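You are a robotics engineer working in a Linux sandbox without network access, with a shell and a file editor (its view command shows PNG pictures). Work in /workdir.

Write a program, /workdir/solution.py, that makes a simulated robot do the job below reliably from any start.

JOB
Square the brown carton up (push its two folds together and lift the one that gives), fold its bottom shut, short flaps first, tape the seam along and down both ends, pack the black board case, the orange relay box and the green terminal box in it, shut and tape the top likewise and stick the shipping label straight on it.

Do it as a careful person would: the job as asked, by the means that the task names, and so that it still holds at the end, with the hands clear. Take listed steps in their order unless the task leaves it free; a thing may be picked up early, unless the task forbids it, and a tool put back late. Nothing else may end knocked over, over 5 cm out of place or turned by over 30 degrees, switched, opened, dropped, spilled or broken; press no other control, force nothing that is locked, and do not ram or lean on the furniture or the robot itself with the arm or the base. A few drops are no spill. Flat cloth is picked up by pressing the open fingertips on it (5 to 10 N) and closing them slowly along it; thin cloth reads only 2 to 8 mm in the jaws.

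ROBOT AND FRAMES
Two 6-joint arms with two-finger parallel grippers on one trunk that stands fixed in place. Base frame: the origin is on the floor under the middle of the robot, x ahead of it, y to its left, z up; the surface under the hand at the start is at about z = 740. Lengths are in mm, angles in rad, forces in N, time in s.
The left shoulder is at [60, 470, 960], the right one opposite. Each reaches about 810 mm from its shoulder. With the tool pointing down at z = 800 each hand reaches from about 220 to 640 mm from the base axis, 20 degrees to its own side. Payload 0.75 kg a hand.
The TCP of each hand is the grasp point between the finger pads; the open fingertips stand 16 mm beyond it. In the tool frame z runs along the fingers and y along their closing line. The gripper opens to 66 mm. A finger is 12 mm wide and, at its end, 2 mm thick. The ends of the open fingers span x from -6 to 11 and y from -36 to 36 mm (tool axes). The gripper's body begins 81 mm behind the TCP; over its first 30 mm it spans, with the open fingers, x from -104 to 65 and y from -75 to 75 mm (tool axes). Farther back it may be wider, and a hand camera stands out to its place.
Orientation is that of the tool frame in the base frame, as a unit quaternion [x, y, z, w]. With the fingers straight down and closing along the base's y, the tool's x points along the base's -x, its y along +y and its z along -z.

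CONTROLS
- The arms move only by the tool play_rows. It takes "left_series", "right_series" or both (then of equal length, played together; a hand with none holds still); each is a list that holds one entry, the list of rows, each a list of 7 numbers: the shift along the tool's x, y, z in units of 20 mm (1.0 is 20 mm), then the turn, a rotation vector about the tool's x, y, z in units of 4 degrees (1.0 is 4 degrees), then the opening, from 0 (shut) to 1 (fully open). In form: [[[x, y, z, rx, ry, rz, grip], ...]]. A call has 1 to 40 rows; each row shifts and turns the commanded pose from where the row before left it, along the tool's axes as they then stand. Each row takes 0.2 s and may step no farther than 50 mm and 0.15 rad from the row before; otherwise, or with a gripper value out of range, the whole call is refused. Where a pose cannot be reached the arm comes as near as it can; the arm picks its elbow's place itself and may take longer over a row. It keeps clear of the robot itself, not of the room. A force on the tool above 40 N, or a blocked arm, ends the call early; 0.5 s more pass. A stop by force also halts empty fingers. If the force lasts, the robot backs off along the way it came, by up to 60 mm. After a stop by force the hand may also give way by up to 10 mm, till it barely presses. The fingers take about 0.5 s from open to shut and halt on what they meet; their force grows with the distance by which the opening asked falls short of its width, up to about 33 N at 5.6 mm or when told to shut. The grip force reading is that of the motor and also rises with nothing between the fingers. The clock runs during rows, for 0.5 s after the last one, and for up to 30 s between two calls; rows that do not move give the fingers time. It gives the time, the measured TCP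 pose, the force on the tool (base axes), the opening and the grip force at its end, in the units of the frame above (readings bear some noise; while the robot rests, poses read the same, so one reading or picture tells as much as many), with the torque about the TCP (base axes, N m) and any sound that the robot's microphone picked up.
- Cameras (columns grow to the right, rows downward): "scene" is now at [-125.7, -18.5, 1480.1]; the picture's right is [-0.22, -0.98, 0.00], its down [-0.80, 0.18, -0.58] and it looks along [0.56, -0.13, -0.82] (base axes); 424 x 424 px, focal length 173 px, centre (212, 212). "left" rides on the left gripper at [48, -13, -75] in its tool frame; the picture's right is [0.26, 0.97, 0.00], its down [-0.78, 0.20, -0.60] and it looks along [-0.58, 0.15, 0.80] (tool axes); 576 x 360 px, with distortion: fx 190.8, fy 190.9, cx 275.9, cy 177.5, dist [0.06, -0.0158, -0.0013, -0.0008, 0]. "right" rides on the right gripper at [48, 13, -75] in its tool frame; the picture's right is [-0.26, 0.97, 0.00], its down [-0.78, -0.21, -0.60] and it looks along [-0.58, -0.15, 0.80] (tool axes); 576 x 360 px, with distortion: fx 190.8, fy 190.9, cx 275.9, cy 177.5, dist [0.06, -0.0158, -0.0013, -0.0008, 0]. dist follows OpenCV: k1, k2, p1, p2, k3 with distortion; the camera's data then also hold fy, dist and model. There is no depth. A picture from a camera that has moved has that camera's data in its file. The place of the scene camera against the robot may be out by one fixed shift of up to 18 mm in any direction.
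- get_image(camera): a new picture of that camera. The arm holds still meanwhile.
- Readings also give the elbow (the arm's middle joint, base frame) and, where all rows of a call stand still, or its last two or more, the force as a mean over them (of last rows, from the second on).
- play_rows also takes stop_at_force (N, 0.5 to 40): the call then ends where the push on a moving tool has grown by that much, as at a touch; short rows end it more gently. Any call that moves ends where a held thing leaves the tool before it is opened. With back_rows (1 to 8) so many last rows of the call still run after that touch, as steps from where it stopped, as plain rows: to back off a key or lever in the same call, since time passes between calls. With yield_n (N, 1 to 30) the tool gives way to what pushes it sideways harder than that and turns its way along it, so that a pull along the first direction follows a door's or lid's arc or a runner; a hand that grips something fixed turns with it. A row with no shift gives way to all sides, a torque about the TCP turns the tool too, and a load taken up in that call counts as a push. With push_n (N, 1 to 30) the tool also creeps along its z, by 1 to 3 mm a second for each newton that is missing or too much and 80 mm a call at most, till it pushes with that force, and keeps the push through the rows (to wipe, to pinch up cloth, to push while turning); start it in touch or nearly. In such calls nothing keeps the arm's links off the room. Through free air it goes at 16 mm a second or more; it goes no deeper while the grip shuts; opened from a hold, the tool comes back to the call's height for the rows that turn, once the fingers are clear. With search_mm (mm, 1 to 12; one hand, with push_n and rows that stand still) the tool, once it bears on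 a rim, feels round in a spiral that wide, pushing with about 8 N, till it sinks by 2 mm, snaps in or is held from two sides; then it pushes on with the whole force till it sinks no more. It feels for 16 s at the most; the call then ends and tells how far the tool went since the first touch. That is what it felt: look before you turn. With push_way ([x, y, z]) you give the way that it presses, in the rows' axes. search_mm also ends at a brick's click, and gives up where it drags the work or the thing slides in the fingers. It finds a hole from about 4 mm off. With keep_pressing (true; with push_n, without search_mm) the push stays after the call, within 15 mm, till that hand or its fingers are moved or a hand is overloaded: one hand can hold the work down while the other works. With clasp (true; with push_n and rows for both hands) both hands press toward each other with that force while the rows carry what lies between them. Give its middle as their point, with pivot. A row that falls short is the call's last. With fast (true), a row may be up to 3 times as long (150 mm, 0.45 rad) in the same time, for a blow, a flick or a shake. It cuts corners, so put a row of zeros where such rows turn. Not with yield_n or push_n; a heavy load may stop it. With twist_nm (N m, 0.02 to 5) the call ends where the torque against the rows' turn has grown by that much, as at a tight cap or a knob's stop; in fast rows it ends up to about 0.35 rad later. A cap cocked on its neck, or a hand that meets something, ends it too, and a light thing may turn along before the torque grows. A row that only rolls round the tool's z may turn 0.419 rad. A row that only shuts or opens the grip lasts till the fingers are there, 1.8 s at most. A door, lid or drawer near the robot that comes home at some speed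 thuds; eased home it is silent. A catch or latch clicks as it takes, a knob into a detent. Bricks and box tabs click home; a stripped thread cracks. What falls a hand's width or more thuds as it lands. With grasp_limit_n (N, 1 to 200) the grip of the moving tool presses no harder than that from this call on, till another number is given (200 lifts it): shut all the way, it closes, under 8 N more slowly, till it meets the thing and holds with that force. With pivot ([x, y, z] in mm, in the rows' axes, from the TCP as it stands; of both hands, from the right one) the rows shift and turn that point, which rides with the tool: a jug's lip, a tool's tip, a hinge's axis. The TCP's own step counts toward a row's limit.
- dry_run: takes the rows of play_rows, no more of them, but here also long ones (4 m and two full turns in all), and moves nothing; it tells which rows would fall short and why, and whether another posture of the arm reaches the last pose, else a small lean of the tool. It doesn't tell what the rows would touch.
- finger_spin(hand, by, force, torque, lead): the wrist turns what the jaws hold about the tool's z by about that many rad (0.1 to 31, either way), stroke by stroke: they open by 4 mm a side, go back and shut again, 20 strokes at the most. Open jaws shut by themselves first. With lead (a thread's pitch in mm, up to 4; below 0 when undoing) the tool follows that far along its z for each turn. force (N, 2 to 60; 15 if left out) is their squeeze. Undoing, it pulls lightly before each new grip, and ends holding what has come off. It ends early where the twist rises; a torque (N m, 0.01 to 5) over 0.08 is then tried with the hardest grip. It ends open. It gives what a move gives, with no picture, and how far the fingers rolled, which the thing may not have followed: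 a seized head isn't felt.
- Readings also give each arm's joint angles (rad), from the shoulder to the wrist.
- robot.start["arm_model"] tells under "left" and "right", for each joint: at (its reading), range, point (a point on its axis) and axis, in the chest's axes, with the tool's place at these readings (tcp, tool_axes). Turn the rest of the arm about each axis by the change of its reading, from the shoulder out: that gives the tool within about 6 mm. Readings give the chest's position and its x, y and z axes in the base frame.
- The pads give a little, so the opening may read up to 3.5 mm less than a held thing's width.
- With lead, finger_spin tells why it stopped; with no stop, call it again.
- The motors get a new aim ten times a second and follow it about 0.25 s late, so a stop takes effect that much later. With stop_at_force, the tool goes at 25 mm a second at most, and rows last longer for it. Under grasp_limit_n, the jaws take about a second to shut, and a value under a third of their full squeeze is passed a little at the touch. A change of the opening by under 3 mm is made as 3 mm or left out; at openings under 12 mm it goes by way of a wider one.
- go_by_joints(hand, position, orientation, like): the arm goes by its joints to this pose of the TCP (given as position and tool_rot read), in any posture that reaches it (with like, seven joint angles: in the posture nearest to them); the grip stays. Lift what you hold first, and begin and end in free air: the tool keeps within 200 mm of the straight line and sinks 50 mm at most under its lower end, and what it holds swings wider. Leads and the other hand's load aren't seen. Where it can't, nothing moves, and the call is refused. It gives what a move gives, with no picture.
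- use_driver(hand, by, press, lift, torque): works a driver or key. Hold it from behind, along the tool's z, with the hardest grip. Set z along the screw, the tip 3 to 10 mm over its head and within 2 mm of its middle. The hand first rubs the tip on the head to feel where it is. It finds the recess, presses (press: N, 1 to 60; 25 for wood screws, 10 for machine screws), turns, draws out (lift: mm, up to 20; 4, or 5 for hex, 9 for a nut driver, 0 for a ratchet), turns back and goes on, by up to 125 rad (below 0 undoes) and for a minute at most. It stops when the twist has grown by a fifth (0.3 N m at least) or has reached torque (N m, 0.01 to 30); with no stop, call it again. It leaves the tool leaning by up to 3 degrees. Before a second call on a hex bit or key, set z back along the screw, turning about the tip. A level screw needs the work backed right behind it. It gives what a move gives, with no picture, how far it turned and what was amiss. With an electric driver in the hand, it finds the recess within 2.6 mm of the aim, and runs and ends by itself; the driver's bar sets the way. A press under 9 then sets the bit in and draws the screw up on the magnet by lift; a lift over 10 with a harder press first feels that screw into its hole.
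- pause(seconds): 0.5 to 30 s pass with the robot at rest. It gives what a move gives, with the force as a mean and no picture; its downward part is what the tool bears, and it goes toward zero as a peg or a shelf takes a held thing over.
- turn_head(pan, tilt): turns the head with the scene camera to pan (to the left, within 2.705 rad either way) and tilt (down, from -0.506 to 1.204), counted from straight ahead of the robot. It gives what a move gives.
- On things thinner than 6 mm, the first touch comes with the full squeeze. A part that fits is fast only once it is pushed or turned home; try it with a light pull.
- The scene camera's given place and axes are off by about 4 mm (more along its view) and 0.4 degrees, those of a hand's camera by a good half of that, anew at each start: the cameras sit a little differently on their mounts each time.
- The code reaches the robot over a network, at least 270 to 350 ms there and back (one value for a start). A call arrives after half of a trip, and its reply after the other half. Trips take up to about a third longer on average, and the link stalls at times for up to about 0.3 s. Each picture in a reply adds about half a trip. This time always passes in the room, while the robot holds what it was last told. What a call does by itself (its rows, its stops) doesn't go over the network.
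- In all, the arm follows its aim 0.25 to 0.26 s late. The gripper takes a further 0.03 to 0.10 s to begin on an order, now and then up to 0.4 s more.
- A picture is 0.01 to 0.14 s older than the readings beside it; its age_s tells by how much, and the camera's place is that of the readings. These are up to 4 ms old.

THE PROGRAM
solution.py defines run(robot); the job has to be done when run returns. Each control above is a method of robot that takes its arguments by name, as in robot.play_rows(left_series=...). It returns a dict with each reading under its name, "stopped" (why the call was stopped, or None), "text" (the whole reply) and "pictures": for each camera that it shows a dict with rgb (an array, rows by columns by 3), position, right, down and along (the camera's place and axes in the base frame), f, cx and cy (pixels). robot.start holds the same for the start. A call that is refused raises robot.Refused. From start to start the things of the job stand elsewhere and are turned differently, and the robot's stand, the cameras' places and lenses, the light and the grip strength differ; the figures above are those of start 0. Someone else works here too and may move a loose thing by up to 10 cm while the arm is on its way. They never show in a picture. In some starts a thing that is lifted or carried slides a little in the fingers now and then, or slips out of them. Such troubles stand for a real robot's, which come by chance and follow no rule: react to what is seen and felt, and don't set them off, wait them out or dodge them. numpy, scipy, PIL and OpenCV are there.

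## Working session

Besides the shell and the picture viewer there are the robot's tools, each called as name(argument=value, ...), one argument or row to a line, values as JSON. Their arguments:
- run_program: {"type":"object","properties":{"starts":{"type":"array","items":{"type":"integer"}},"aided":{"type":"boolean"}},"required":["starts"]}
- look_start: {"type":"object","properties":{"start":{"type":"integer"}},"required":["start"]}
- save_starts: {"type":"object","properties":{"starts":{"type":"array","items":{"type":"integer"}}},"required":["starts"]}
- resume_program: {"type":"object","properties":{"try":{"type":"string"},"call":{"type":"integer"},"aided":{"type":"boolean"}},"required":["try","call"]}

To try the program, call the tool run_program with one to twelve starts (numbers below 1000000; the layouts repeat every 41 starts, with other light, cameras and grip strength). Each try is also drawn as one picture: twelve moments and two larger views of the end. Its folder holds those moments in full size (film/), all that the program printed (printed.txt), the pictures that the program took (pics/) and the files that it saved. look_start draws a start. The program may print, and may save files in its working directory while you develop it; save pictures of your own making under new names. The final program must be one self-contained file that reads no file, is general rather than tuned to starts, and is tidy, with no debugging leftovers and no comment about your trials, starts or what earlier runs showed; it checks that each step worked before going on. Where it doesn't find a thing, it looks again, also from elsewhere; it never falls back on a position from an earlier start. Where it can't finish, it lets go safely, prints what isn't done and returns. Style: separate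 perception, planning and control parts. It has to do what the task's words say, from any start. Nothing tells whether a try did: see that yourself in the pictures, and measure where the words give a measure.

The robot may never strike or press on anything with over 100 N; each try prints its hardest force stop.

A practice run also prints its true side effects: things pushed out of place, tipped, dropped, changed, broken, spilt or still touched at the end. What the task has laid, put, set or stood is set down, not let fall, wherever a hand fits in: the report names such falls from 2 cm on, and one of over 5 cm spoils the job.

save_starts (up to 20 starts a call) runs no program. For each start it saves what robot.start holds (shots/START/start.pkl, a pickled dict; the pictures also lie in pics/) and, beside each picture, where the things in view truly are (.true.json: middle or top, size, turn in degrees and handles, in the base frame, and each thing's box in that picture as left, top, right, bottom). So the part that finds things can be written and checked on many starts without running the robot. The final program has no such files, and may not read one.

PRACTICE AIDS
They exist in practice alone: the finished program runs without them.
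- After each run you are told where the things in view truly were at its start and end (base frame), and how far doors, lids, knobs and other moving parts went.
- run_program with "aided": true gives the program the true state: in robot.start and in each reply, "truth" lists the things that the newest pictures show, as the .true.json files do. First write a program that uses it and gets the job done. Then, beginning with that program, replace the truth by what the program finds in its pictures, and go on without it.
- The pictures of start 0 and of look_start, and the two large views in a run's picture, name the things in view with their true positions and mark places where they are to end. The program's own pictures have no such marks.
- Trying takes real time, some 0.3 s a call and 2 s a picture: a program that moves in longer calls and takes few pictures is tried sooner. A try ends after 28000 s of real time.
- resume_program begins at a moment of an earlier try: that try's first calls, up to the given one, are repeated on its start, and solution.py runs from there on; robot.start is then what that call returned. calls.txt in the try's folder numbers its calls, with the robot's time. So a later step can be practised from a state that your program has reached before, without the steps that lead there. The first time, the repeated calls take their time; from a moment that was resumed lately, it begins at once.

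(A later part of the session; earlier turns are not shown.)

run_program(
  starts=[0,5,6,8,4,7,10,11,15,16,18,25],
  aided=true,
)

```text
start 0: the program ran to its end; ended at 2112 s after 886 calls; force stops 0; side effects: none; picture: runs/076_start0/film.png
truly, at the start (base frame, mm): brown carton middle [450.0, -179.0, 742.0], turned -90.0 degrees; black board case middle [496.0, 172.0, 753.0], turned -68.0 degrees; brown carton inside top [408.0, -179.0, 818.0], turned -90.0 degrees; orange relay box middle [396.0, 31.0, 757.0], turned 24.0 degrees; green terminal box middle [489.0, 36.0, 755.0], turned -88.0 degrees; shipping label middle [648.0, 83.0, 815.0], turned -78.0 degrees; brown carton back bottom flap middle [364.0, -329.0, 751.0], turned to 0.0 degrees (shut 90.0, open 0.0); brown carton back wall middle [450.0, -329.0, 751.0], turned to 178.0 degrees (shut 90.0, open 0.0); brown carton front bottom flap middle [364.0, -179.0, 742.0], turned to 0.0 degrees (shut 90.0, open 0.0); brown carton left bottom flap middle [367.0, -144.0, 748.0], turned to 0.0 degrees (shut 90.0, open 0.0); brown carton left wall middle [450.0, -144.0, 748.0], turned to 2.0 degrees (shut 90.0, open 0.0); brown carton back top flap middle [537.0, -329.0, 751.0], turned to 0.0 degrees (shut 90.0, open 0.0); brown carton front top flap middle [536.0, -179.0, 742.0], turned to 0.0 degrees (shut 90.0, open 0.0); brown carton left top flap middle [532.0, -144.0, 748.0], turned to 0.0 degrees (shut 90.0, open 0.0); label feeder middle [674.0, 88.0, 777.0], turned -78.0 degrees
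truly, at the end (base frame, mm): brown carton middle [502.0, -177.0, 790.0], turned -73.0 degrees; shipping label middle [460.0, -188.0, 840.0], turned -162.0 degrees
truly, parts that move: brown carton back bottom flap turns from 90 (shut) to 0 (open) degrees: 0 at the start, -5.5 to 90.3 on the way, 90 at the end; brown carton back wall turns from 90 (shut) to 0 (open) degrees: 178 at the start, 45 to 178 on the way, 90.4 at the end; brown carton front bottom flap turns from 90 (shut) to 0 (open) degrees: 0 at the start, -0.7 to 90.3 on the way, 90 at the end; brown carton left bottom flap turns from 90 (shut) to 0 (open) degrees: 0 at the start, 0 to 95.6 on the way, 89.7 at the end; brown carton left wall turns from 90 (shut) to 0 (open) degrees: 2 at the start, 2 to 135 on the way, 89.6 at the end; brown carton back top flap turns from 90 (shut) to 0 (open) degrees: 0 at the start, -67.5 to 90.3 on the way, 90 at the end; brown carton front top flap turns from 90 (shut) to 0 (open) degrees: 0 at the start, -8.2 to 90.3 on the way, 90.1 at the end; brown carton left top flap turns from 90 (shut) to 0 (open) degrees: 0 at the start, -0.1 to 90 on the way, 89.7 at the end

start 5: the program ran to its end; ended at 715 s after 298 calls; force stops 1, the hardest at 40 N; side effects: sp carton on the floor; picture: runs/076_start5/film.png
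truly, at the start (base frame, mm): black board case middle [373.0, 312.0, 753.0], turned -4.0 degrees; brown carton inside top [438.0, -21.0, 818.0], turned -126.0 degrees; orange relay box middle [340.0, 151.0, 757.0], turned 79.0 degrees; green terminal box middle [436.0, 206.0, 755.0], turned 1.0 degrees; shipping label middle [594.0, 204.0, 815.0], turned -94.0 degrees; brown carton back bottom flap middle [314.0, -117.0, 751.0], turned to 0.0 degrees (shut 90.0, open 0.0); brown carton back wall middle [384.0, -168.0, 751.0], turned to 178.0 degrees (shut 90.0, open 0.0); brown carton front bottom flap middle [402.0, 4.0, 742.0], turned to 0.0 degrees (shut 90.0, open 0.0); brown carton left bottom flap middle [425.0, 31.0, 748.0], turned to 0.0 degrees (shut 90.0, open 0.0); brown carton left wall middle [492.0, -18.0, 748.0], turned to 2.0 degrees (shut 90.0, open 0.0); brown carton back top flap middle [454.0, -218.0, 751.0], turned to 0.0 degrees (shut 90.0, open 0.0); brown carton front top flap middle [542.0, -97.0, 742.0], turned to 0.0 degrees (shut 90.0, open 0.0); brown carton left top flap middle [559.0, -66.0, 748.0], turned to 0.0 degrees (shut 90.0, open 0.0); label feeder middle [620.0, 202.0, 777.0], turned -94.0 degrees; blue tape gun middle [453.0, -396.0, 769.0], turned 11.0 degrees
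truly, at the end (base frame, mm): black board case middle [373.0, 312.0, 753.0], turned -4.0 degrees; orange relay box middle [340.0, 174.0, 757.0], turned 1.0 degrees; green terminal box middle [436.0, 206.0, 755.0], turned 1.0 degrees; shipping label middle [594.0, 204.0, 815.0], turned -94.0 degrees
truly, parts that move: brown carton back bottom flap turns from 90 (shut) to 0 (open) degrees: 0 at the start, -18.2 to 36.4 on the way, -3.1 at the end; brown carton back wall turns from 90 (shut) to 0 (open) degrees: 178 at the start, 45 to 178 on the way, 90.1 at the end; brown carton front bottom flap turns from 90 (shut) to 0 (open) degrees: 0 at the start, -18.9 to 25 on the way, -2.8 at the end; brown carton left bottom flap turns from 90 (shut) to 0 (open) degrees: 0 at the start, 0 to 87.4 on the way, 48 at the end; brown carton left wall turns from 90 (shut) to 0 (open) degrees: 2 at the start, 2 to 135 on the way, 89.9 at the end; brown carton back top flap turns from 90 (shut) to 0 (open) degrees: 0 at the start, 0 to 18.3 on the way, 4.8 at the end; brown carton front top flap turns from 90 (shut) to 0 (open) degrees: 0 at the start, -2 to 0.2 on the way, -0.9 at the end; brown carton left top flap turns from 90 (shut) to 0 (open) degrees: 0 at the start, 0 to 0.4 on the way, 0.4 at the end

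start 6: the program ran to its end; ended at 1851 s after 755 calls; force stops 0; side effects: none; picture: runs/076_start6/film.png
truly, at the start (base frame, mm): brown carton middle [428.0, -152.0, 742.0], turned -63.0 degrees; black board case middle [421.0, 177.0, 753.0], turned 167.0 degrees; brown carton inside top [391.0, -171.0, 818.0], turned -63.0 degrees; orange relay box middle [321.0, 62.0, 757.0], turned -115.0 degrees; green terminal box middle [423.0, 57.0, 755.0], turned -67.0 degrees; shipping label middle [560.0, 103.0, 815.0], turned -99.0 degrees; brown carton left bottom flap middle [339.0, -158.0, 748.0], turned to 0.0 degrees (shut 90.0, open 0.0); brown carton front bottom flap middle [351.0, -191.0, 742.0], turned to 0.0 degrees (shut 90.0, open 0.0); brown carton left wall middle [413.0, -121.0, 748.0], turned to 2.0 degrees (shut 90.0, open 0.0); brown carton left top flap middle [486.0, -83.0, 748.0], turned to 0.0 degrees (shut 90.0, open 0.0); label feeder middle [586.0, 99.0, 777.0], turned -99.0 degrees; brown carton back bottom flap middle [419.0, -325.0, 751.0], turned to 0.0 degrees (shut 90.0, open 0.0); brown carton front top flap middle [505.0, -113.0, 742.0], turned to 0.0 degrees (shut 90.0, open 0.0); brown carton back wall middle [496.0, -286.0, 751.0], turned to 178.0 degrees (shut 90.0, open 0.0); brown carton back top flap middle [573.0, -246.0, 751.0], turned to 0.0 degrees (shut 90.0, open 0.0)
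truly, at the end (base frame, mm): brown carton middle [450.0, -144.0, 790.0], turned -68.0 degrees; shipping label middle [410.0, -165.0, 840.0], turned -157.0 degrees
truly, parts that move: brown carton left bottom flap turns from 90 (shut) to 0 (open) degrees: 0 at the start, 0 to 98.3 on the way, 89.7 at the end; brown carton front bottom flap turns from 90 (shut) to 0 (open) degrees: 0 at the start, -0.9 to 90.3 on the way, 90 at the end; brown carton left wall turns from 90 (shut) to 0 (open) degrees: 2 at the start, 2 to 135.1 on the way, 89.9 at the end; brown carton left top flap turns from 90 (shut) to 0 (open) degrees: 0 at the start, 0 to 97.7 on the way, 90 at the end; brown carton back bottom flap turns from 90 (shut) to 0 (open) degrees: 0 at the start, -1.9 to 90.3 on the way, 90 at the end; brown carton front top flap turns from 90 (shut) to 0 (open) degrees: 0 at the start, -6.9 to 90.3 on the way, 90.1 at the end; brown carton back wall turns from 90 (shut) to 0 (open) degrees: 178 at the start, 45 to 178 on the way, 90.1 at the end; brown carton back top flap turns from 90 (shut) to 0 (open) degrees: 0 at the start, -66.6 to 90.3 on the way, 90.2 at the end

start 8: the program ran to its end; ended at 2153 s after 894 calls; force stops 0; side effects: none; picture: runs/076_start8/film.png
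truly, at the start (base frame, mm): brown carton middle [466.0, -261.0, 742.0], turned -83.0 degrees; black board case middle [417.0, 14.0, 753.0], turned -42.0 degrees; brown carton inside top [424.0, -265.0, 818.0], turned -83.0 degrees; orange relay box middle [564.0, 131.0, 757.0], turned 112.0 degrees; green terminal box middle [342.0, -122.0, 755.0], turned -112.0 degrees; shipping label middle [577.0, 1.0, 815.0], turned -87.0 degrees; brown carton back bottom flap middle [398.0, -419.0, 751.0], turned to 0.0 degrees (shut 90.0, open 0.0); brown carton front bottom flap middle [380.0, -270.0, 742.0], turned to 0.0 degrees (shut 90.0, open 0.0); brown carton left bottom flap middle [380.0, -235.0, 748.0], turned to 0.0 degrees (shut 90.0, open 0.0); brown carton back wall middle [483.0, -409.0, 751.0], turned to 178.0 degrees (shut 90.0, open 0.0); brown carton left wall middle [462.0, -226.0, 748.0], turned to 2.0 degrees (shut 90.0, open 0.0); brown carton back top flap middle [569.0, -400.0, 751.0], turned to 0.0 degrees (shut 90.0, open 0.0); brown carton front top flap middle [552.0, -251.0, 742.0], turned to 0.0 degrees (shut 90.0, open 0.0); brown carton left top flap middle [544.0, -216.0, 748.0], turned to 0.0 degrees (shut 90.0, open 0.0); blue tape gun middle [541.0, -595.0, 769.0], turned -17.0 degrees; label feeder middle [603.0, 3.0, 777.0], turned -87.0 degrees
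truly, at the end (base frame, mm): brown carton middle [447.0, -154.0, 790.0], turned -68.0 degrees; shipping label middle [403.0, -178.0, 840.0], turned -158.0 degrees
truly, parts that move: brown carton back bottom flap turns from 90 (shut) to 0 (open) degrees: 0 at the start, -7.3 to 90.3 on the way, 90 at the end; brown carton front bottom flap turns from 90 (shut) to 0 (open) degrees: 0 at the start, -1.3 to 90.3 on the way, 90 at the end; brown carton left bottom flap turns from 90 (shut) to 0 (open) degrees: 0 at the start, 0 to 97.3 on the way, 89.7 at the end; brown carton back wall turns from 90 (shut) to 0 (open) degrees: 178 at the start, 45 to 178 on the way, 90.1 at the end; brown carton left wall turns from 90 (shut) to 0 (open) degrees: 2 at the start, 2 to 135 on the way, 89.9 at the end; brown carton back top flap turns from 90 (shut) to 0 (open) degrees: 0 at the start, -69.8 to 90.3 on the way, 90.1 at the end; brown carton front top flap turns from 90 (shut) to 0 (open) degrees: 0 at the start, -6.3 to 90.3 on the way, 90.1 at the end; brown carton left top flap turns from 90 (shut) to 0 (open) degrees: 0 at the start, 0 to 99.2 on the way, 89.8 at the end

start 4: the program ran to its end; ended at 1700 s after 726 calls; force stops 0; side effects: none; picture: runs/076_start4/film.png
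truly, at the start (base frame, mm): black board case middle [395.0, 218.0, 753.0], turned -117.0 degrees; brown carton inside top [454.0, -114.0, 818.0], turned -99.0 degrees; orange relay box middle [318.0, -19.0, 757.0], turned 74.0 degrees; green terminal box middle [378.0, 93.0, 755.0], turned -177.0 degrees; shipping label middle [510.0, 86.0, 815.0], turned -101.0 degrees; brown carton front bottom flap middle [411.0, -107.0, 742.0], turned to 0.0 degrees (shut 90.0, open 0.0); brown carton left bottom flap middle [420.0, -73.0, 748.0], turned to 0.0 degrees (shut 90.0, open 0.0); brown carton back bottom flap middle [386.0, -255.0, 751.0], turned to 0.0 degrees (shut 90.0, open 0.0); brown carton left wall middle [502.0, -87.0, 748.0], turned to 2.0 degrees (shut 90.0, open 0.0); brown carton back wall middle [471.0, -269.0, 751.0], turned to 178.0 degrees (shut 90.0, open 0.0); label feeder middle [536.0, 81.0, 777.0], turned -101.0 degrees; brown carton left top flap middle [583.0, -100.0, 748.0], turned to 0.0 degrees (shut 90.0, open 0.0); brown carton front top flap middle [581.0, -136.0, 742.0], turned to 0.0 degrees (shut 90.0, open 0.0); brown carton back top flap middle [556.0, -283.0, 751.0], turned to 0.0 degrees (shut 90.0, open 0.0)
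truly, at the end (base frame, mm): brown carton middle [491.0, -250.0, 790.0], turned -75.0 degrees; shipping label middle [449.0, -265.0, 840.0], turned -165.0 degrees
truly, parts that move: brown carton front bottom flap turns from 90 (shut) to 0 (open) degrees: 0 at the start, -1.1 to 90.3 on the way, 90 at the end; brown carton left bottom flap turns from 90 (shut) to 0 (open) degrees: 0 at the start, 0 to 96.6 on the way, 89.7 at the end; brown carton back bottom flap turns from 90 (shut) to 0 (open) degrees: 0 at the start, -2.9 to 90.3 on the way, 90 at the end; brown carton left wall turns from 90 (shut) to 0 (open) degrees: 2 at the start, 2 to 135 on the way, 89.5 at the end; brown carton back wall turns from 90 (shut) to 0 (open) degrees: 178 at the start, 45 to 178 on the way, 90.5 at the end; brown carton left top flap turns from 90 (shut) to 0 (open) degrees: 0 at the start, 0 to 98.6 on the way, 90 at the end; brown carton front top flap turns from 90 (shut) to 0 (open) degrees: 0 at the start, -6.7 to 90.3 on the way, 90.1 at the end; brown carton back top flap turns from 90 (shut) to 0 (open) degrees: 0 at the start, -65.2 to 90.3 on the way, 90.2 at the end

start 7: the program ran to its end; ended at 1589 s after 656 calls; force stops 0; side effects: none; picture: runs/076_start7/film.png
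truly, at the start (base frame, mm): brown carton middle [399.0, -81.0, 742.0], turned -76.0 degrees; black board case middle [317.0, 337.0, 753.0], turned 176.0 degrees; brown carton inside top [358.0, -91.0, 818.0], turned -76.0 degrees; orange relay box middle [457.0, 278.0, 757.0], turned -7.0 degrees; green terminal box middle [439.0, 171.0, 755.0], turned 124.0 degrees; shipping label middle [572.0, 174.0, 815.0], turned -93.0 degrees; label feeder middle [598.0, 173.0, 777.0], turned -93.0 degrees; brown carton left bottom flap middle [310.0, -67.0, 748.0], turned to 0.0 degrees (shut 90.0, open 0.0); brown carton front bottom flap middle [315.0, -102.0, 742.0], turned to 0.0 degrees (shut 90.0, open 0.0); brown carton left wall middle [390.0, -47.0, 748.0], turned to 2.0 degrees (shut 90.0, open 0.0); brown carton back bottom flap middle [351.0, -247.0, 751.0], turned to 0.0 degrees (shut 90.0, open 0.0); brown carton left top flap middle [470.0, -27.0, 748.0], turned to 0.0 degrees (shut 90.0, open 0.0); brown carton back wall middle [435.0, -227.0, 751.0], turned to 178.0 degrees (shut 90.0, open 0.0); brown carton front top flap middle [483.0, -60.0, 742.0], turned to 0.0 degrees (shut 90.0, open 0.0); brown carton back top flap middle [519.0, -206.0, 751.0], turned to 0.0 degrees (shut 90.0, open 0.0)
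truly, at the end (base frame, mm): brown carton middle [445.0, -140.0, 790.0], turned -67.0 degrees; shipping label middle [404.0, -159.0, 840.0], turned -158.0 degrees
truly, parts that move: brown carton left bottom flap turns from 90 (shut) to 0 (open) degrees: 0 at the start, 0 to 99.6 on the way, 89.7 at the end; brown carton front bottom flap turns from 90 (shut) to 0 (open) degrees: 0 at the start, -0.7 to 90.3 on the way, 90 at the end; brown carton left wall turns from 90 (shut) to 0 (open) degrees: 2 at the start, 2 to 135 on the way, 89.7 at the end; brown carton back bottom flap turns from 90 (shut) to 0 (open) degrees: 0 at the start, -2.8 to 90.3 on the way, 90 at the end; brown carton left top flap turns from 90 (shut) to 0 (open) degrees: 0 at the start, 0 to 90.7 on the way, 89.8 at the end; brown carton back wall turns from 90 (shut) to 0 (open) degrees: 178 at the start, 45 to 178 on the way, 90.3 at the end; brown carton front top flap turns from 90 (shut) to 0 (open) degrees: 0 at the start, -6.8 to 90.3 on the way, 90.1 at the end; brown carton back top flap turns from 90 (shut) to 0 (open) degrees: 0 at the start, -64.7 to 90.3 on the way, 90.2 at the end

start 10: the program ran to its end; ended at 1729 s after 706 calls; force stops 0; side effects: none; picture: runs/076_start10/film.png
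truly, at the start (base frame, mm): black board case middle [344.0, 220.0, 753.0], turned 153.0 degrees; brown carton inside top [383.0, -135.0, 818.0], turned -90.0 degrees; orange relay box middle [414.0, 97.0, 757.0], turned 161.0 degrees; green terminal box middle [513.0, 223.0, 755.0], turned 39.0 degrees; shipping label middle [535.0, 110.0, 815.0], turned -90.0 degrees; brown carton left bottom flap middle [343.0, -100.0, 748.0], turned to 0.0 degrees (shut 90.0, open 0.0); brown carton front bottom flap middle [339.0, -135.0, 742.0], turned to 0.0 degrees (shut 90.0, open 0.0); brown carton left wall middle [425.0, -100.0, 748.0], turned to 2.0 degrees (shut 90.0, open 0.0); brown carton back bottom flap middle [339.0, -285.0, 751.0], turned to 0.0 degrees (shut 90.0, open 0.0); brown carton back wall middle [425.0, -285.0, 751.0], turned to 178.0 degrees (shut 90.0, open 0.0); label feeder middle [561.0, 110.0, 777.0], turned -90.0 degrees; brown carton left top flap middle [507.0, -100.0, 748.0], turned to 0.0 degrees (shut 90.0, open 0.0); brown carton front top flap middle [511.0, -135.0, 742.0], turned to 0.0 degrees (shut 90.0, open 0.0)
truly, at the end (base frame, mm): brown carton middle [450.0, -167.0, 790.0], turned -73.0 degrees; shipping label middle [406.0, -177.0, 840.0], turned -163.0 degrees
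truly, parts that move: brown carton left bottom flap turns from 90 (shut) to 0 (open) degrees: 0 at the start, 0 to 96.8 on the way, 89.7 at the end; brown carton front bottom flap turns from 90 (shut) to 0 (open) degrees: 0 at the start, -1 to 90.3 on the way, 90 at the end; brown carton left wall turns from 90 (shut) to 0 (open) degrees: 2 at the start, 2 to 135 on the way, 89.6 at the end; brown carton back bottom flap turns from 90 (shut) to 0 (open) degrees: 0 at the start, -2.4 to 90.3 on the way, 90 at the end; brown carton back wall turns from 90 (shut) to 0 (open) degrees: 178 at the start, 45 to 178 on the way, 90.4 at the end; brown carton left top flap turns from 90 (shut) to 0 (open) degrees: 0 at the start, 0 to 99.2 on the way, 89.9 at the end; brown carton front top flap turns from 90 (shut) to 0 (open) degrees: 0 at the start, -7.2 to 90.3 on the way, 90 at the end; brown carton back top flap turns from 90 (shut) to 0 (open) degrees: 0 at the start, -65 to 90.3 on the way, 90 at the end

start 11: the program ran to its end; ended at 734 s after 340 calls; force stops 0; side effects: none; picture: runs/076_start11/film.png
truly, at the start (base frame, mm): brown carton middle [427.0, -75.0, 742.0], turned -76.0 degrees; black board case middle [389.0, 203.0, 753.0], turned -1.0 degrees; brown carton inside top [386.0, -86.0, 818.0], turned -76.0 degrees; orange relay box middle [290.0, 77.0, 757.0], turned 103.0 degrees; green terminal box middle [405.0, 107.0, 755.0], turned -114.0 degrees; shipping label middle [564.0, 173.0, 815.0], turned -69.0 degrees; label feeder middle [588.0, 183.0, 777.0], turned -69.0 degrees; brown carton left wall middle [418.0, -41.0, 748.0], turned to 2.0 degrees (shut 90.0, open 0.0); brown carton left top flap middle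 [498.0, -21.0, 748.0], turned to 0.0 degrees (shut 90.0, open 0.0); brown carton left bottom flap middle [338.0, -62.0, 748.0], turned to 0.0 degrees (shut 90.0, open 0.0); brown carton front bottom flap middle [343.0, -97.0, 742.0], turned to 0.0 degrees (shut 90.0, open 0.0); brown carton front top flap middle [510.0, -54.0, 742.0], turned to 0.0 degrees (shut 90.0, open 0.0); brown carton back bottom flap middle [380.0, -242.0, 751.0], turned to 0.0 degrees (shut 90.0, open 0.0); brown carton back wall middle [464.0, -221.0, 751.0], turned to 178.0 degrees (shut 90.0, open 0.0); brown carton back top flap middle [547.0, -199.0, 751.0], turned to 0.0 degrees (shut 90.0, open 0.0)
truly, at the end (base frame, mm): brown carton middle [355.0, -192.0, 864.0], turned -52.0 degrees; black board case middle [389.0, 203.0, 753.0], turned -1.0 degrees; brown carton inside top [415.0, -144.0, 906.0], turned -52.0 degrees; orange relay box middle [277.0, 193.0, 757.0], turned 91.0 degrees; green terminal box middle [393.0, 114.0, 755.0], turned -59.0 degrees; shipping label middle [564.0, 173.0, 815.0], turned -69.0 degrees; brown carton front bottom flap middle [359.0, -188.0, 950.0], turned to 7.8 degrees (shut 90.0, open 0.0)
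truly, parts that move: brown carton left wall turns from 90 (shut) to 0 (open) degrees: 2 at the start, 2 to 135 on the way, 89.8 at the end; brown carton left top flap turns from 90 (shut) to 0 (open) degrees: 0 at the start, 0 to 0.3 on the way, 0.3 at the end; brown carton left bottom flap turns from 90 (shut) to 0 (open) degrees: 0 at the start, 0 to 96.4 on the way, 76.6 at the end; brown carton front bottom flap turns from 90 (shut) to 0 (open) degrees: 0 at the start, -1.1 to 21.8 on the way, 7.8 at the end; brown carton front top flap turns from 90 (shut) to 0 (open) degrees: 0 at the start, -11.4 to 5.1 on the way, -1.1 at the end; brown carton back bottom flap turns from 90 (shut) to 0 (open) degrees: 0 at the start, -7.3 to 37.1 on the way, 12.2 at the end; brown carton back wall turns from 90 (shut) to 0 (open) degrees: 178 at the start, 45 to 178 on the way, 90.2 at the end; brown carton back top flap turns from 90 (shut) to 0 (open) degrees: 0 at the start, 0 to 18.7 on the way, 8.5 at the end

start 15: the program ran to its end; ended at 568 s after 256 calls; force stops 0; side effects: none; picture: runs/076_start15/film.png
truly, at the start (base frame, mm): brown carton middle [430.0, -183.0, 742.0], turned -73.0 degrees; black board case middle [333.0, 225.0, 753.0], turned -151.0 degrees; brown carton inside top [390.0, -195.0, 818.0], turned -73.0 degrees; orange relay box middle [302.0, 67.0, 757.0], turned 87.0 degrees; green terminal box middle [392.0, 106.0, 755.0], turned -35.0 degrees; shipping label middle [517.0, 113.0, 815.0], turned -59.0 degrees; brown carton back wall middle [475.0, -326.0, 751.0], turned to 178.0 degrees (shut 90.0, open 0.0); brown carton back bottom flap middle [392.0, -351.0, 751.0], turned to 0.0 degrees (shut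 90.0, open 0.0); label feeder middle [540.0, 126.0, 777.0], turned -59.0 degrees; brown carton back top flap middle [557.0, -300.0, 751.0], turned to 0.0 degrees (shut 90.0, open 0.0); brown carton front bottom flap middle [348.0, -208.0, 742.0], turned to 0.0 degrees (shut 90.0, open 0.0); brown carton left wall middle [420.0, -149.0, 748.0], turned to 2.0 degrees (shut 90.0, open 0.0); brown carton left bottom flap middle [341.0, -173.0, 748.0], turned to 0.0 degrees (shut 90.0, open 0.0); brown carton front top flap middle [513.0, -157.0, 742.0], turned to 0.0 degrees (shut 90.0, open 0.0); brown carton left top flap middle [499.0, -125.0, 748.0], turned to 0.0 degrees (shut 90.0, open 0.0); blue tape gun middle [469.0, -539.0, 769.0], turned 19.0 degrees
truly, at the end (base frame, mm): brown carton middle [327.0, -228.0, 864.0], turned -63.0 degrees; black board case middle [333.0, 225.0, 753.0], turned -151.0 degrees; brown carton inside top [395.0, -193.0, 906.0], turned -63.0 degrees; orange relay box middle [412.0, 191.0, 757.0], turned 61.0 degrees; green terminal box middle [392.0, 106.0, 755.0], turned -35.0 degrees; shipping label middle [517.0, 113.0, 815.0], turned -59.0 degrees; brown carton right bottom flap middle [446.0, -291.0, 946.0], turned to -0.0 degrees (shut 90.0, open 0.0); brown carton front bottom flap middle [327.0, -228.0, 950.0], turned to 0.1 degrees (shut 90.0, open 0.0)
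truly, parts that move: brown carton back wall turns from 90 (shut) to 0 (open) degrees: 178 at the start, 45 to 178 on the way, 88.8 at the end; brown carton back bottom flap turns from 90 (shut) to 0 (open) degrees: 0 at the start, -7.6 to 2.5 on the way, -1.4 at the end; brown carton back top flap turns from 90 (shut) to 0 (open) degrees: 0 at the start, -0.1 to 3.8 on the way, 0.3 at the end; brown carton front bottom flap turns from 90 (shut) to 0 (open) degrees: 0 at the start, 0 to 0.1 on the way, 0.1 at the end; brown carton left wall turns from 90 (shut) to 0 (open) degrees: 2 at the start, 2 to 135 on the way, 91.2 at the end; brown carton left bottom flap turns from 90 (shut) to 0 (open) degrees: 0 at the start, 0 to 18.1 on the way, 6.9 at the end; brown carton front top flap turns from 90 (shut) to 0 (open) degrees: 0 at the start, -1.2 to 0.6 on the way, 0.2 at the end; brown carton left top flap turns from 90 (shut) to 0 (open) degrees: 0 at the start, -0.1 to 0 on the way, -0.1 at the end

start 16: the program ran to its end; ended at 2008 s after 870 calls; force stops 2, the hardest at 40 N; side effects: none; picture: runs/076_start16/film.png
truly, at the start (base frame, mm): brown carton middle [318.0, -102.0, 742.0], turned -85.0 degrees; black board case middle [482.0, 224.0, 753.0], turned 162.0 degrees; brown carton inside top [276.0, -105.0, 818.0], turned -85.0 degrees; orange relay box middle [319.0, 70.0, 757.0], turned 17.0 degrees; green terminal box middle [455.0, 107.0, 755.0], turned -75.0 degrees; shipping label middle [559.0, 48.0, 815.0], turned -97.0 degrees; brown carton left wall middle [315.0, -67.0, 748.0], turned to 2.0 degrees (shut 90.0, open 0.0); brown carton left top flap middle [397.0, -61.0, 748.0], turned to 0.0 degrees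 (shut 90.0, open 0.0); brown carton front top flap middle [404.0, -95.0, 742.0], turned to 0.0 degrees (shut 90.0, open 0.0); brown carton left bottom flap middle [233.0, -74.0, 748.0], turned to 0.0 degrees (shut 90.0, open 0.0); brown carton front bottom flap middle [232.0, -109.0, 742.0], turned to 0.0 degrees (shut 90.0, open 0.0); brown carton back wall middle [330.0, -252.0, 751.0], turned to 178.0 degrees (shut 90.0, open 0.0); brown carton back top flap middle [416.0, -245.0, 751.0], turned to 0.0 degrees (shut 90.0, open 0.0); brown carton back bottom flap middle [244.0, -258.0, 751.0], turned to 0.0 degrees (shut 90.0, open 0.0); label feeder middle [585.0, 45.0, 777.0], turned -97.0 degrees
truly, at the end (base frame, mm): brown carton middle [443.0, -144.0, 790.0], turned -68.0 degrees; shipping label middle [400.0, -164.0, 840.0], turned -157.0 degrees
truly, parts that move: brown carton left wall turns from 90 (shut) to 0 (open) degrees: 2 at the start, 2 to 135.1 on the way, 89.6 at the end; brown carton left top flap turns from 90 (shut) to 0 (open) degrees: 0 at the start, 0 to 97.5 on the way, 90 at the end; brown carton front top flap turns from 90 (shut) to 0 (open) degrees: 0 at the start, -7.2 to 90.3 on the way, 90.1 at the end; brown carton left bottom flap turns from 90 (shut) to 0 (open) degrees: 0 at the start, 0 to 95.9 on the way, 89.7 at the end; brown carton front bottom flap turns from 90 (shut) to 0 (open) degrees: 0 at the start, -1.2 to 90.3 on the way, 90 at the end; brown carton back wall turns from 90 (shut) to 0 (open) degrees: 178 at the start, 45 to 178 on the way, 90.4 at the end; brown carton back top flap turns from 90 (shut) to 0 (open) degrees: 0 at the start, -68.7 to 90.3 on the way, 90.2 at the end; brown carton back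 bottom flap turns from 90 (shut) to 0 (open) degrees: 0 at the start, -7.6 to 90.3 on the way, 90 at the end

start 18: the program ran to its end; ended at 2112 s after 876 calls; force stops 0; side effects: none; picture: runs/076_start18/film.png
truly, at the start (base frame, mm): brown carton middle [420.0, -157.0, 742.0], turned -87.0 degrees; black board case middle [372.0, 197.0, 753.0], turned -69.0 degrees; brown carton inside top [378.0, -159.0, 818.0], turned -87.0 degrees; orange relay box middle [312.0, 31.0, 757.0], turned 75.0 degrees; green terminal box middle [394.0, 44.0, 755.0], turned 81.0 degrees; shipping label middle [594.0, 116.0, 815.0], turned -124.0 degrees; brown carton front bottom flap middle [333.0, -162.0, 742.0], turned to 0.0 degrees (shut 90.0, open 0.0); brown carton left bottom flap middle [336.0, -126.0, 748.0], turned to 0.0 degrees (shut 90.0, open 0.0); brown carton back bottom flap middle [341.0, -311.0, 751.0], turned to 0.0 degrees (shut 90.0, open 0.0); brown carton left wall middle [418.0, -122.0, 748.0], turned to 2.0 degrees (shut 90.0, open 0.0); brown carton back wall middle [427.0, -307.0, 751.0], turned to 178.0 degrees (shut 90.0, open 0.0); brown carton front top flap middle [506.0, -153.0, 742.0], turned to 0.0 degrees (shut 90.0, open 0.0); brown carton left top flap middle [500.0, -118.0, 748.0], turned to 0.0 degrees (shut 90.0, open 0.0); brown carton back top flap middle [514.0, -303.0, 751.0], turned to 0.0 degrees (shut 90.0, open 0.0); blue tape gun middle [480.0, -508.0, 769.0], turned -5.0 degrees; label feeder middle [615.0, 101.0, 777.0], turned -124.0 degrees
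truly, at the end (base frame, mm): brown carton middle [457.0, -136.0, 790.0], turned -65.0 degrees; shipping label middle [418.0, -162.0, 840.0], turned -155.0 degrees
truly, parts that move: brown carton front bottom flap turns from 90 (shut) to 0 (open) degrees: 0 at the start, -0.8 to 90.3 on the way, 90 at the end; brown carton left bottom flap turns from 90 (shut) to 0 (open) degrees: 0 at the start, 0 to 100 on the way, 89.7 at the end; brown carton back bottom flap turns from 90 (shut) to 0 (open) degrees: 0 at the start, -1.6 to 90.3 on the way, 90 at the end; brown carton left wall turns from 90 (shut) to 0 (open) degrees: 2 at the start, 2 to 135 on the way, 89.6 at the end; brown carton back wall turns from 90 (shut) to 0 (open) degrees: 178 at the start, 45 to 178 on the way, 90.4 at the end; brown carton front top flap turns from 90 (shut) to 0 (open) degrees: 0 at the start, -6.1 to 90.3 on the way, 90.2 at the end; brown carton left top flap turns from 90 (shut) to 0 (open) degrees: 0 at the start, 0 to 90 on the way, 90 at the end; brown carton back top flap turns from 90 (shut) to 0 (open) degrees: 0 at the start, -68.8 to 90.3 on the way, 90.2 at the end

start 25: the program ran to its end; ended at 2091 s after 840 calls; force stops 0; side effects: none; picture: runs/076_start25/film.png
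truly, at the start (base frame, mm): brown carton middle [459.0, -297.0, 742.0], turned -67.0 degrees; black board case middle [490.0, 24.0, 753.0], turned 70.0 degrees; brown carton inside top [420.0, -314.0, 818.0], turned -67.0 degrees; orange relay box middle [333.0, 54.0, 757.0], turned 15.0 degrees; green terminal box middle [463.0, -97.0, 755.0], turned -17.0 degrees; shipping label middle [602.0, -21.0, 815.0], turned -73.0 degrees; brown carton left bottom flap middle [369.0, -297.0, 748.0], turned to 0.0 degrees (shut 90.0, open 0.0); brown carton front bottom flap middle [379.0, -331.0, 742.0], turned to 0.0 degrees (shut 90.0, open 0.0); brown carton back bottom flap middle [438.0, -469.0, 751.0], turned to 0.0 degrees (shut 90.0, open 0.0); brown carton left wall middle [445.0, -265.0, 748.0], turned to 2.0 degrees (shut 90.0, open 0.0); label feeder middle [627.0, -13.0, 777.0], turned -73.0 degrees; brown carton back wall middle [517.0, -435.0, 751.0], turned to 178.0 degrees (shut 90.0, open 0.0); brown carton left top flap middle [521.0, -233.0, 748.0], turned to 0.0 degrees (shut 90.0, open 0.0); brown carton front top flap middle [538.0, -264.0, 742.0], turned to 0.0 degrees (shut 90.0, open 0.0); brown carton back top flap middle [597.0, -402.0, 751.0], turned to 0.0 degrees (shut 90.0, open 0.0); blue tape gun middle [478.0, -637.0, 769.0], turned -10.0 degrees
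truly, at the end (base frame, mm): brown carton middle [504.0, -169.0, 790.0], turned -70.0 degrees; shipping label middle [433.0, -20.0, 740.0], turned 124.0 degrees
truly, parts that move: brown carton left bottom flap turns from 90 (shut) to 0 (open) degrees: 0 at the start, 0 to 102 on the way, 89.7 at the end; brown carton front bottom flap turns from 90 (shut) to 0 (open) degrees: 0 at the start, -0.5 to 90.3 on the way, 90 at the end; brown carton back bottom flap turns from 90 (shut) to 0 (open) degrees: 0 at the start, -1.7 to 90.3 on the way, 90 at the end; brown carton left wall turns from 90 (shut) to 0 (open) degrees: 2 at the start, 2 to 135 on the way, 89.6 at the end; brown carton back wall turns from 90 (shut) to 0 (open) degrees: 178 at the start, 45 to 178 on the way, 90.4 at the end; brown carton left top flap turns from 90 (shut) to 0 (open) degrees: 0 at the start, 0 to 90 on the way, 89.9 at the end; brown carton front top flap turns from 90 (shut) to 0 (open) degrees: 0 at the start, -6.6 to 90.3 on the way, 90.3 at the end; brown carton back top flap turns from 90 (shut) to 0 (open) degrees: 0 at the start, -71.5 to 90.3 on the way, 89.6 at the end
```

```bash
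cd /workdir && ./tr 76
```

```text
0 OK 2111 s @5#282 stopped in row 15 (right hand): the arm was blocked; [roll < lay_strips < tape]; @8#523 the right fingers read 0 mm instead of 54 mm [pick_box < pack]
4 OK 1698 s 
5 FAIL 715 s @4#169 the right hand is held up [shut]; @4#219 stopped in row 8 (right hand): the force on the tool [shut]; @4#261,294 the carton is not to be seen [find < find_carton < find_fl]
6 OK 1850 s @2#92 stopped in row 7 (left hand): the held thing left th; @8#383 stopped in row 4 (left hand): the held thing left th [approach < set_box_down < mo]; @9#472 stopped in row 7 (right hand): the held thing left t [pick_box < pack]
7 OK 1588 s 
8 OK 2152 s @4#192 the right hand is held up [shut]; @5#331 the right arm cannot reach [ 319.  149. 1005.] [roll < lay_strips < tape]
10 OK 1728 s @2#104 the carton does not give [push_folds < square_up]
11 FAIL 734 s @4#161 the right hand is held up [shut]; @4#221,276,336 the front flap is not down [shut]
15 FAIL 568 s @4#161 the right hand is held up [shut]; @4#195 the left hand is held up [shut]; @4#223,251 the right hand is held up [shut]
16 OK 2006 s @2#128 stopped in row 6 (left hand): the force on the tool  [push_folds < square_up]; @2#155 stopped in row 5 (left hand): the force on the tool  [push_folds < square_up]; @4#217,247,273 the right hand is held up [shut]
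18 OK 2110 s @9#567 the orange relay box is out of the right hand's reac [planner < <lambda> < aim < a]
25 FAIL 2091 s @14#747 the left arm cannot reach [ 451. -146.  918.] [stick_label]; @14#778,807,836 the label feeder is not to be seen [find < find_thing < take_lab]
```

```bash
cd /workdir && ./lg 76_15 140 200 2>/dev/null | grep -v "auto pic" | cut -c1-230 | head -80
```

```text
08:34:11
== 076_start15
#140 R(326 -286 896) e(1 -2 1)0
#141 R(325 -283 893) e(-0 1 -1)1
#142 R(323 -283 893) e(-2 1 -2)0
#143 R(327 -284 896) e(2 -0 1)0
#144 R(327 -284 895) e(2 -0 1)1 g2.4
#145 R(325 -284 915) e(1 -0 0)0 g2.4 |carton (415 -196 763) y-71 t1
#146 R(392 -238 1039) e(0 -2 -1)0 g2.4 |carton (346 -203 852) y-67 t46
#147 R(474 -181 999) e(2 -3 -1)1 g2.4 |carton (319 -203 874) y-63 t87
#148 R(475 -182 986) e(3 -4 2)1 g2.4 |carton (316 -203 870) y-64 t90
#149 scene
*149 carton bu (393 -182 -63) a85 (2 2 1 -5) err(6 -6 -6 1) a84 f0.91 f0.30
@4 fold its bottom shut (#149, 355 s, cpu 24)
#150 scene
*150 carton bu (394 -183 -63) a85 (4 3 1 -8) err(6 -7 -6 1) a84 f0.90
#151 scene
*151 carton bu (394 -183 -63) a85 (5 3 1 -9) err(6 -7 -6 1) a84 f0.91
#152 R(465 -170 985) e(2 -3 1)1 g2.4 |carton (305 -185 870) y-66 t90
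#153 scene
*153 carton bu (384 -168 -65) a85 (6 3 2 -9) err(5 -7 -6 1) a84 f0.89
#154 L(322 497 1270) e(-2 1 3)0
#155 L(384 9 973) e(0 1 0)0
#156 R(469 -164 985) e(9 -11 1)1 F(-7 -6 4) g2.4 |carton (305 -178 873) y-67 t92
#157 L(397 -47 965) e(-11 -3 -7)1 F(-11 15 0) R(468 -161 984) e(8 -8 0)1 F(-3 -9 4) g2.4 |carton (366 -254 869) y-65 t88 BB=-4 BT=4 LB=12 Lw=122
#158 L(411 -72 954) e(-8 -4 -1)1 F(-9 12 7) g40.9 R(479 -178 978) e(19 -25 -6)3 F(7 -8 1) g2.8 |carton (398 -281 864) y-67 t90 BT=1 Lw=135
! at move:1873 < perform:2043 < run:2047 < shut:2396
! Trouble: the right hand is held up
!#162 L(391 -42 978) e(-2 -11 -16)1 F(-4 4 0) g40.9 |carton (372 -248 866) y-66 t90 BB=-1 LB=4 Lw=129 stopped in row 6 (left hand): the held thing left the tool; the comman
#166 R(466 -158 984) e(6 -5 -0)0 |carton (348 -234 864) y-56 t90 Lw=98
#167 R(490 -209 1023) e(5 -8 3)1 Lw=92
#168 L(320 502 1268) e(-4 5 1)1
#169 J L(313 497 1261) e(-11 1 -7)3
#170 R(324 -501 1267) e(0 -4 -1)1
@4 fold its bottom shut (#170, 396 s, cpu 25)
#171 scene
*171 carton bu (409 -192 -57) a90 (4 1 2 -4) f0.90
#172 scene
*172 carton bu (410 -192 -56) a91 (1 2 2 -0) f0.90
#173 R(324 -501 1267) e(-0 -4 -0)1
#174 R(505 -200 1027) e(6 -5 4)1
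#175 R(498 -195 1024) e(-1 -0 1)0
#176 scene
*176 carton bu (410 -192 -56) a91 (0 2 2 1) err(1 -3 0 -0) a92 f0.93
#177 R(498 -196 1023) e(-1 -0 0)0
#178 R(488 -182 983) e(-3 -0 2)0
#179 R(492 -180 979) e(1 1 -2)0
#180 R(491 -181 980) e(-1 1 -0)0
#181 R(491 -180 981) e(-1 1 -0)0 g2.4
#182 scene
*182 carton bu (409 -193 -55) a91 (-1 2 5 2) err(1 -3 0 -0) a91 f0.93
#183 R(467 -173 980) e(-0 -1 -1)1 g2.4 |carton (314 -200 864) y-65 t90 BB=2 Lw=90
#184 scene
*184 carton bu (385 -171 -65) a90 (0 2 6 1) err(2 -4 0 -1) a90 f0.92
#185 L(388 -1 973) e(1 -1 1)0
#186 L(387 -0 974) e(0 0 2)1
#187 L(385 0 969) e(-2 1 -3)1
#188 L(388 -1 975) e(1 -0 3)0
#189 R(474 -170 980) e(1 -2 -1)1 F(-9 -3 2) g2.4 BB=-2
#190 L(400 -58 969) e(-11 -5 -3)1 F(-13 16 2) R(474 -169 979) e(1 -1 -1)0 F(2 -5 4) g2.4 |carton (362 -258 864) y-65 t90 LB=12 Lw=119
#191 L(414 -80 960) e(-8 -4 5)1 F(-15 20 8) R(485 -184 979) e(11 -16 -2)3 F(-4 -10 4) g2.8 |carton (394 -288 864) y-66 t90 BB=-7 Lw=131
#192 L(416 -84 940) e(-7 -8 20)2 F(-6 7 20) g42.0 R(487 -187 979) e(13 -19 -1)3 F(-5 -8 6) g2.4 |carton (406 -293 864) y-66 t90 Lw=135
! at move:1873 < perform:2043 < run:2047 < shut:2396
! Trouble: the left hand is held up
#196 L(418 -79 918) e(-5 -3 -2)1 |carton (400 -285 864) y-66 t90 BB=-2 LB=1 Lw=132
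#197 L(401 -39 961) e(1 -0 3)1 |carton (325 -219 876) y-66 t95 BB=2 Lw=96
#198 R(474 -168 976) e(0 -0 -4)0 |carton (321 -220 864) y-65 t90 Lw=95
#199 R(494 -210 1012) e(-1 1 -2)0
#200 L(323 496 1267) e(-1 -0 -0)0
```

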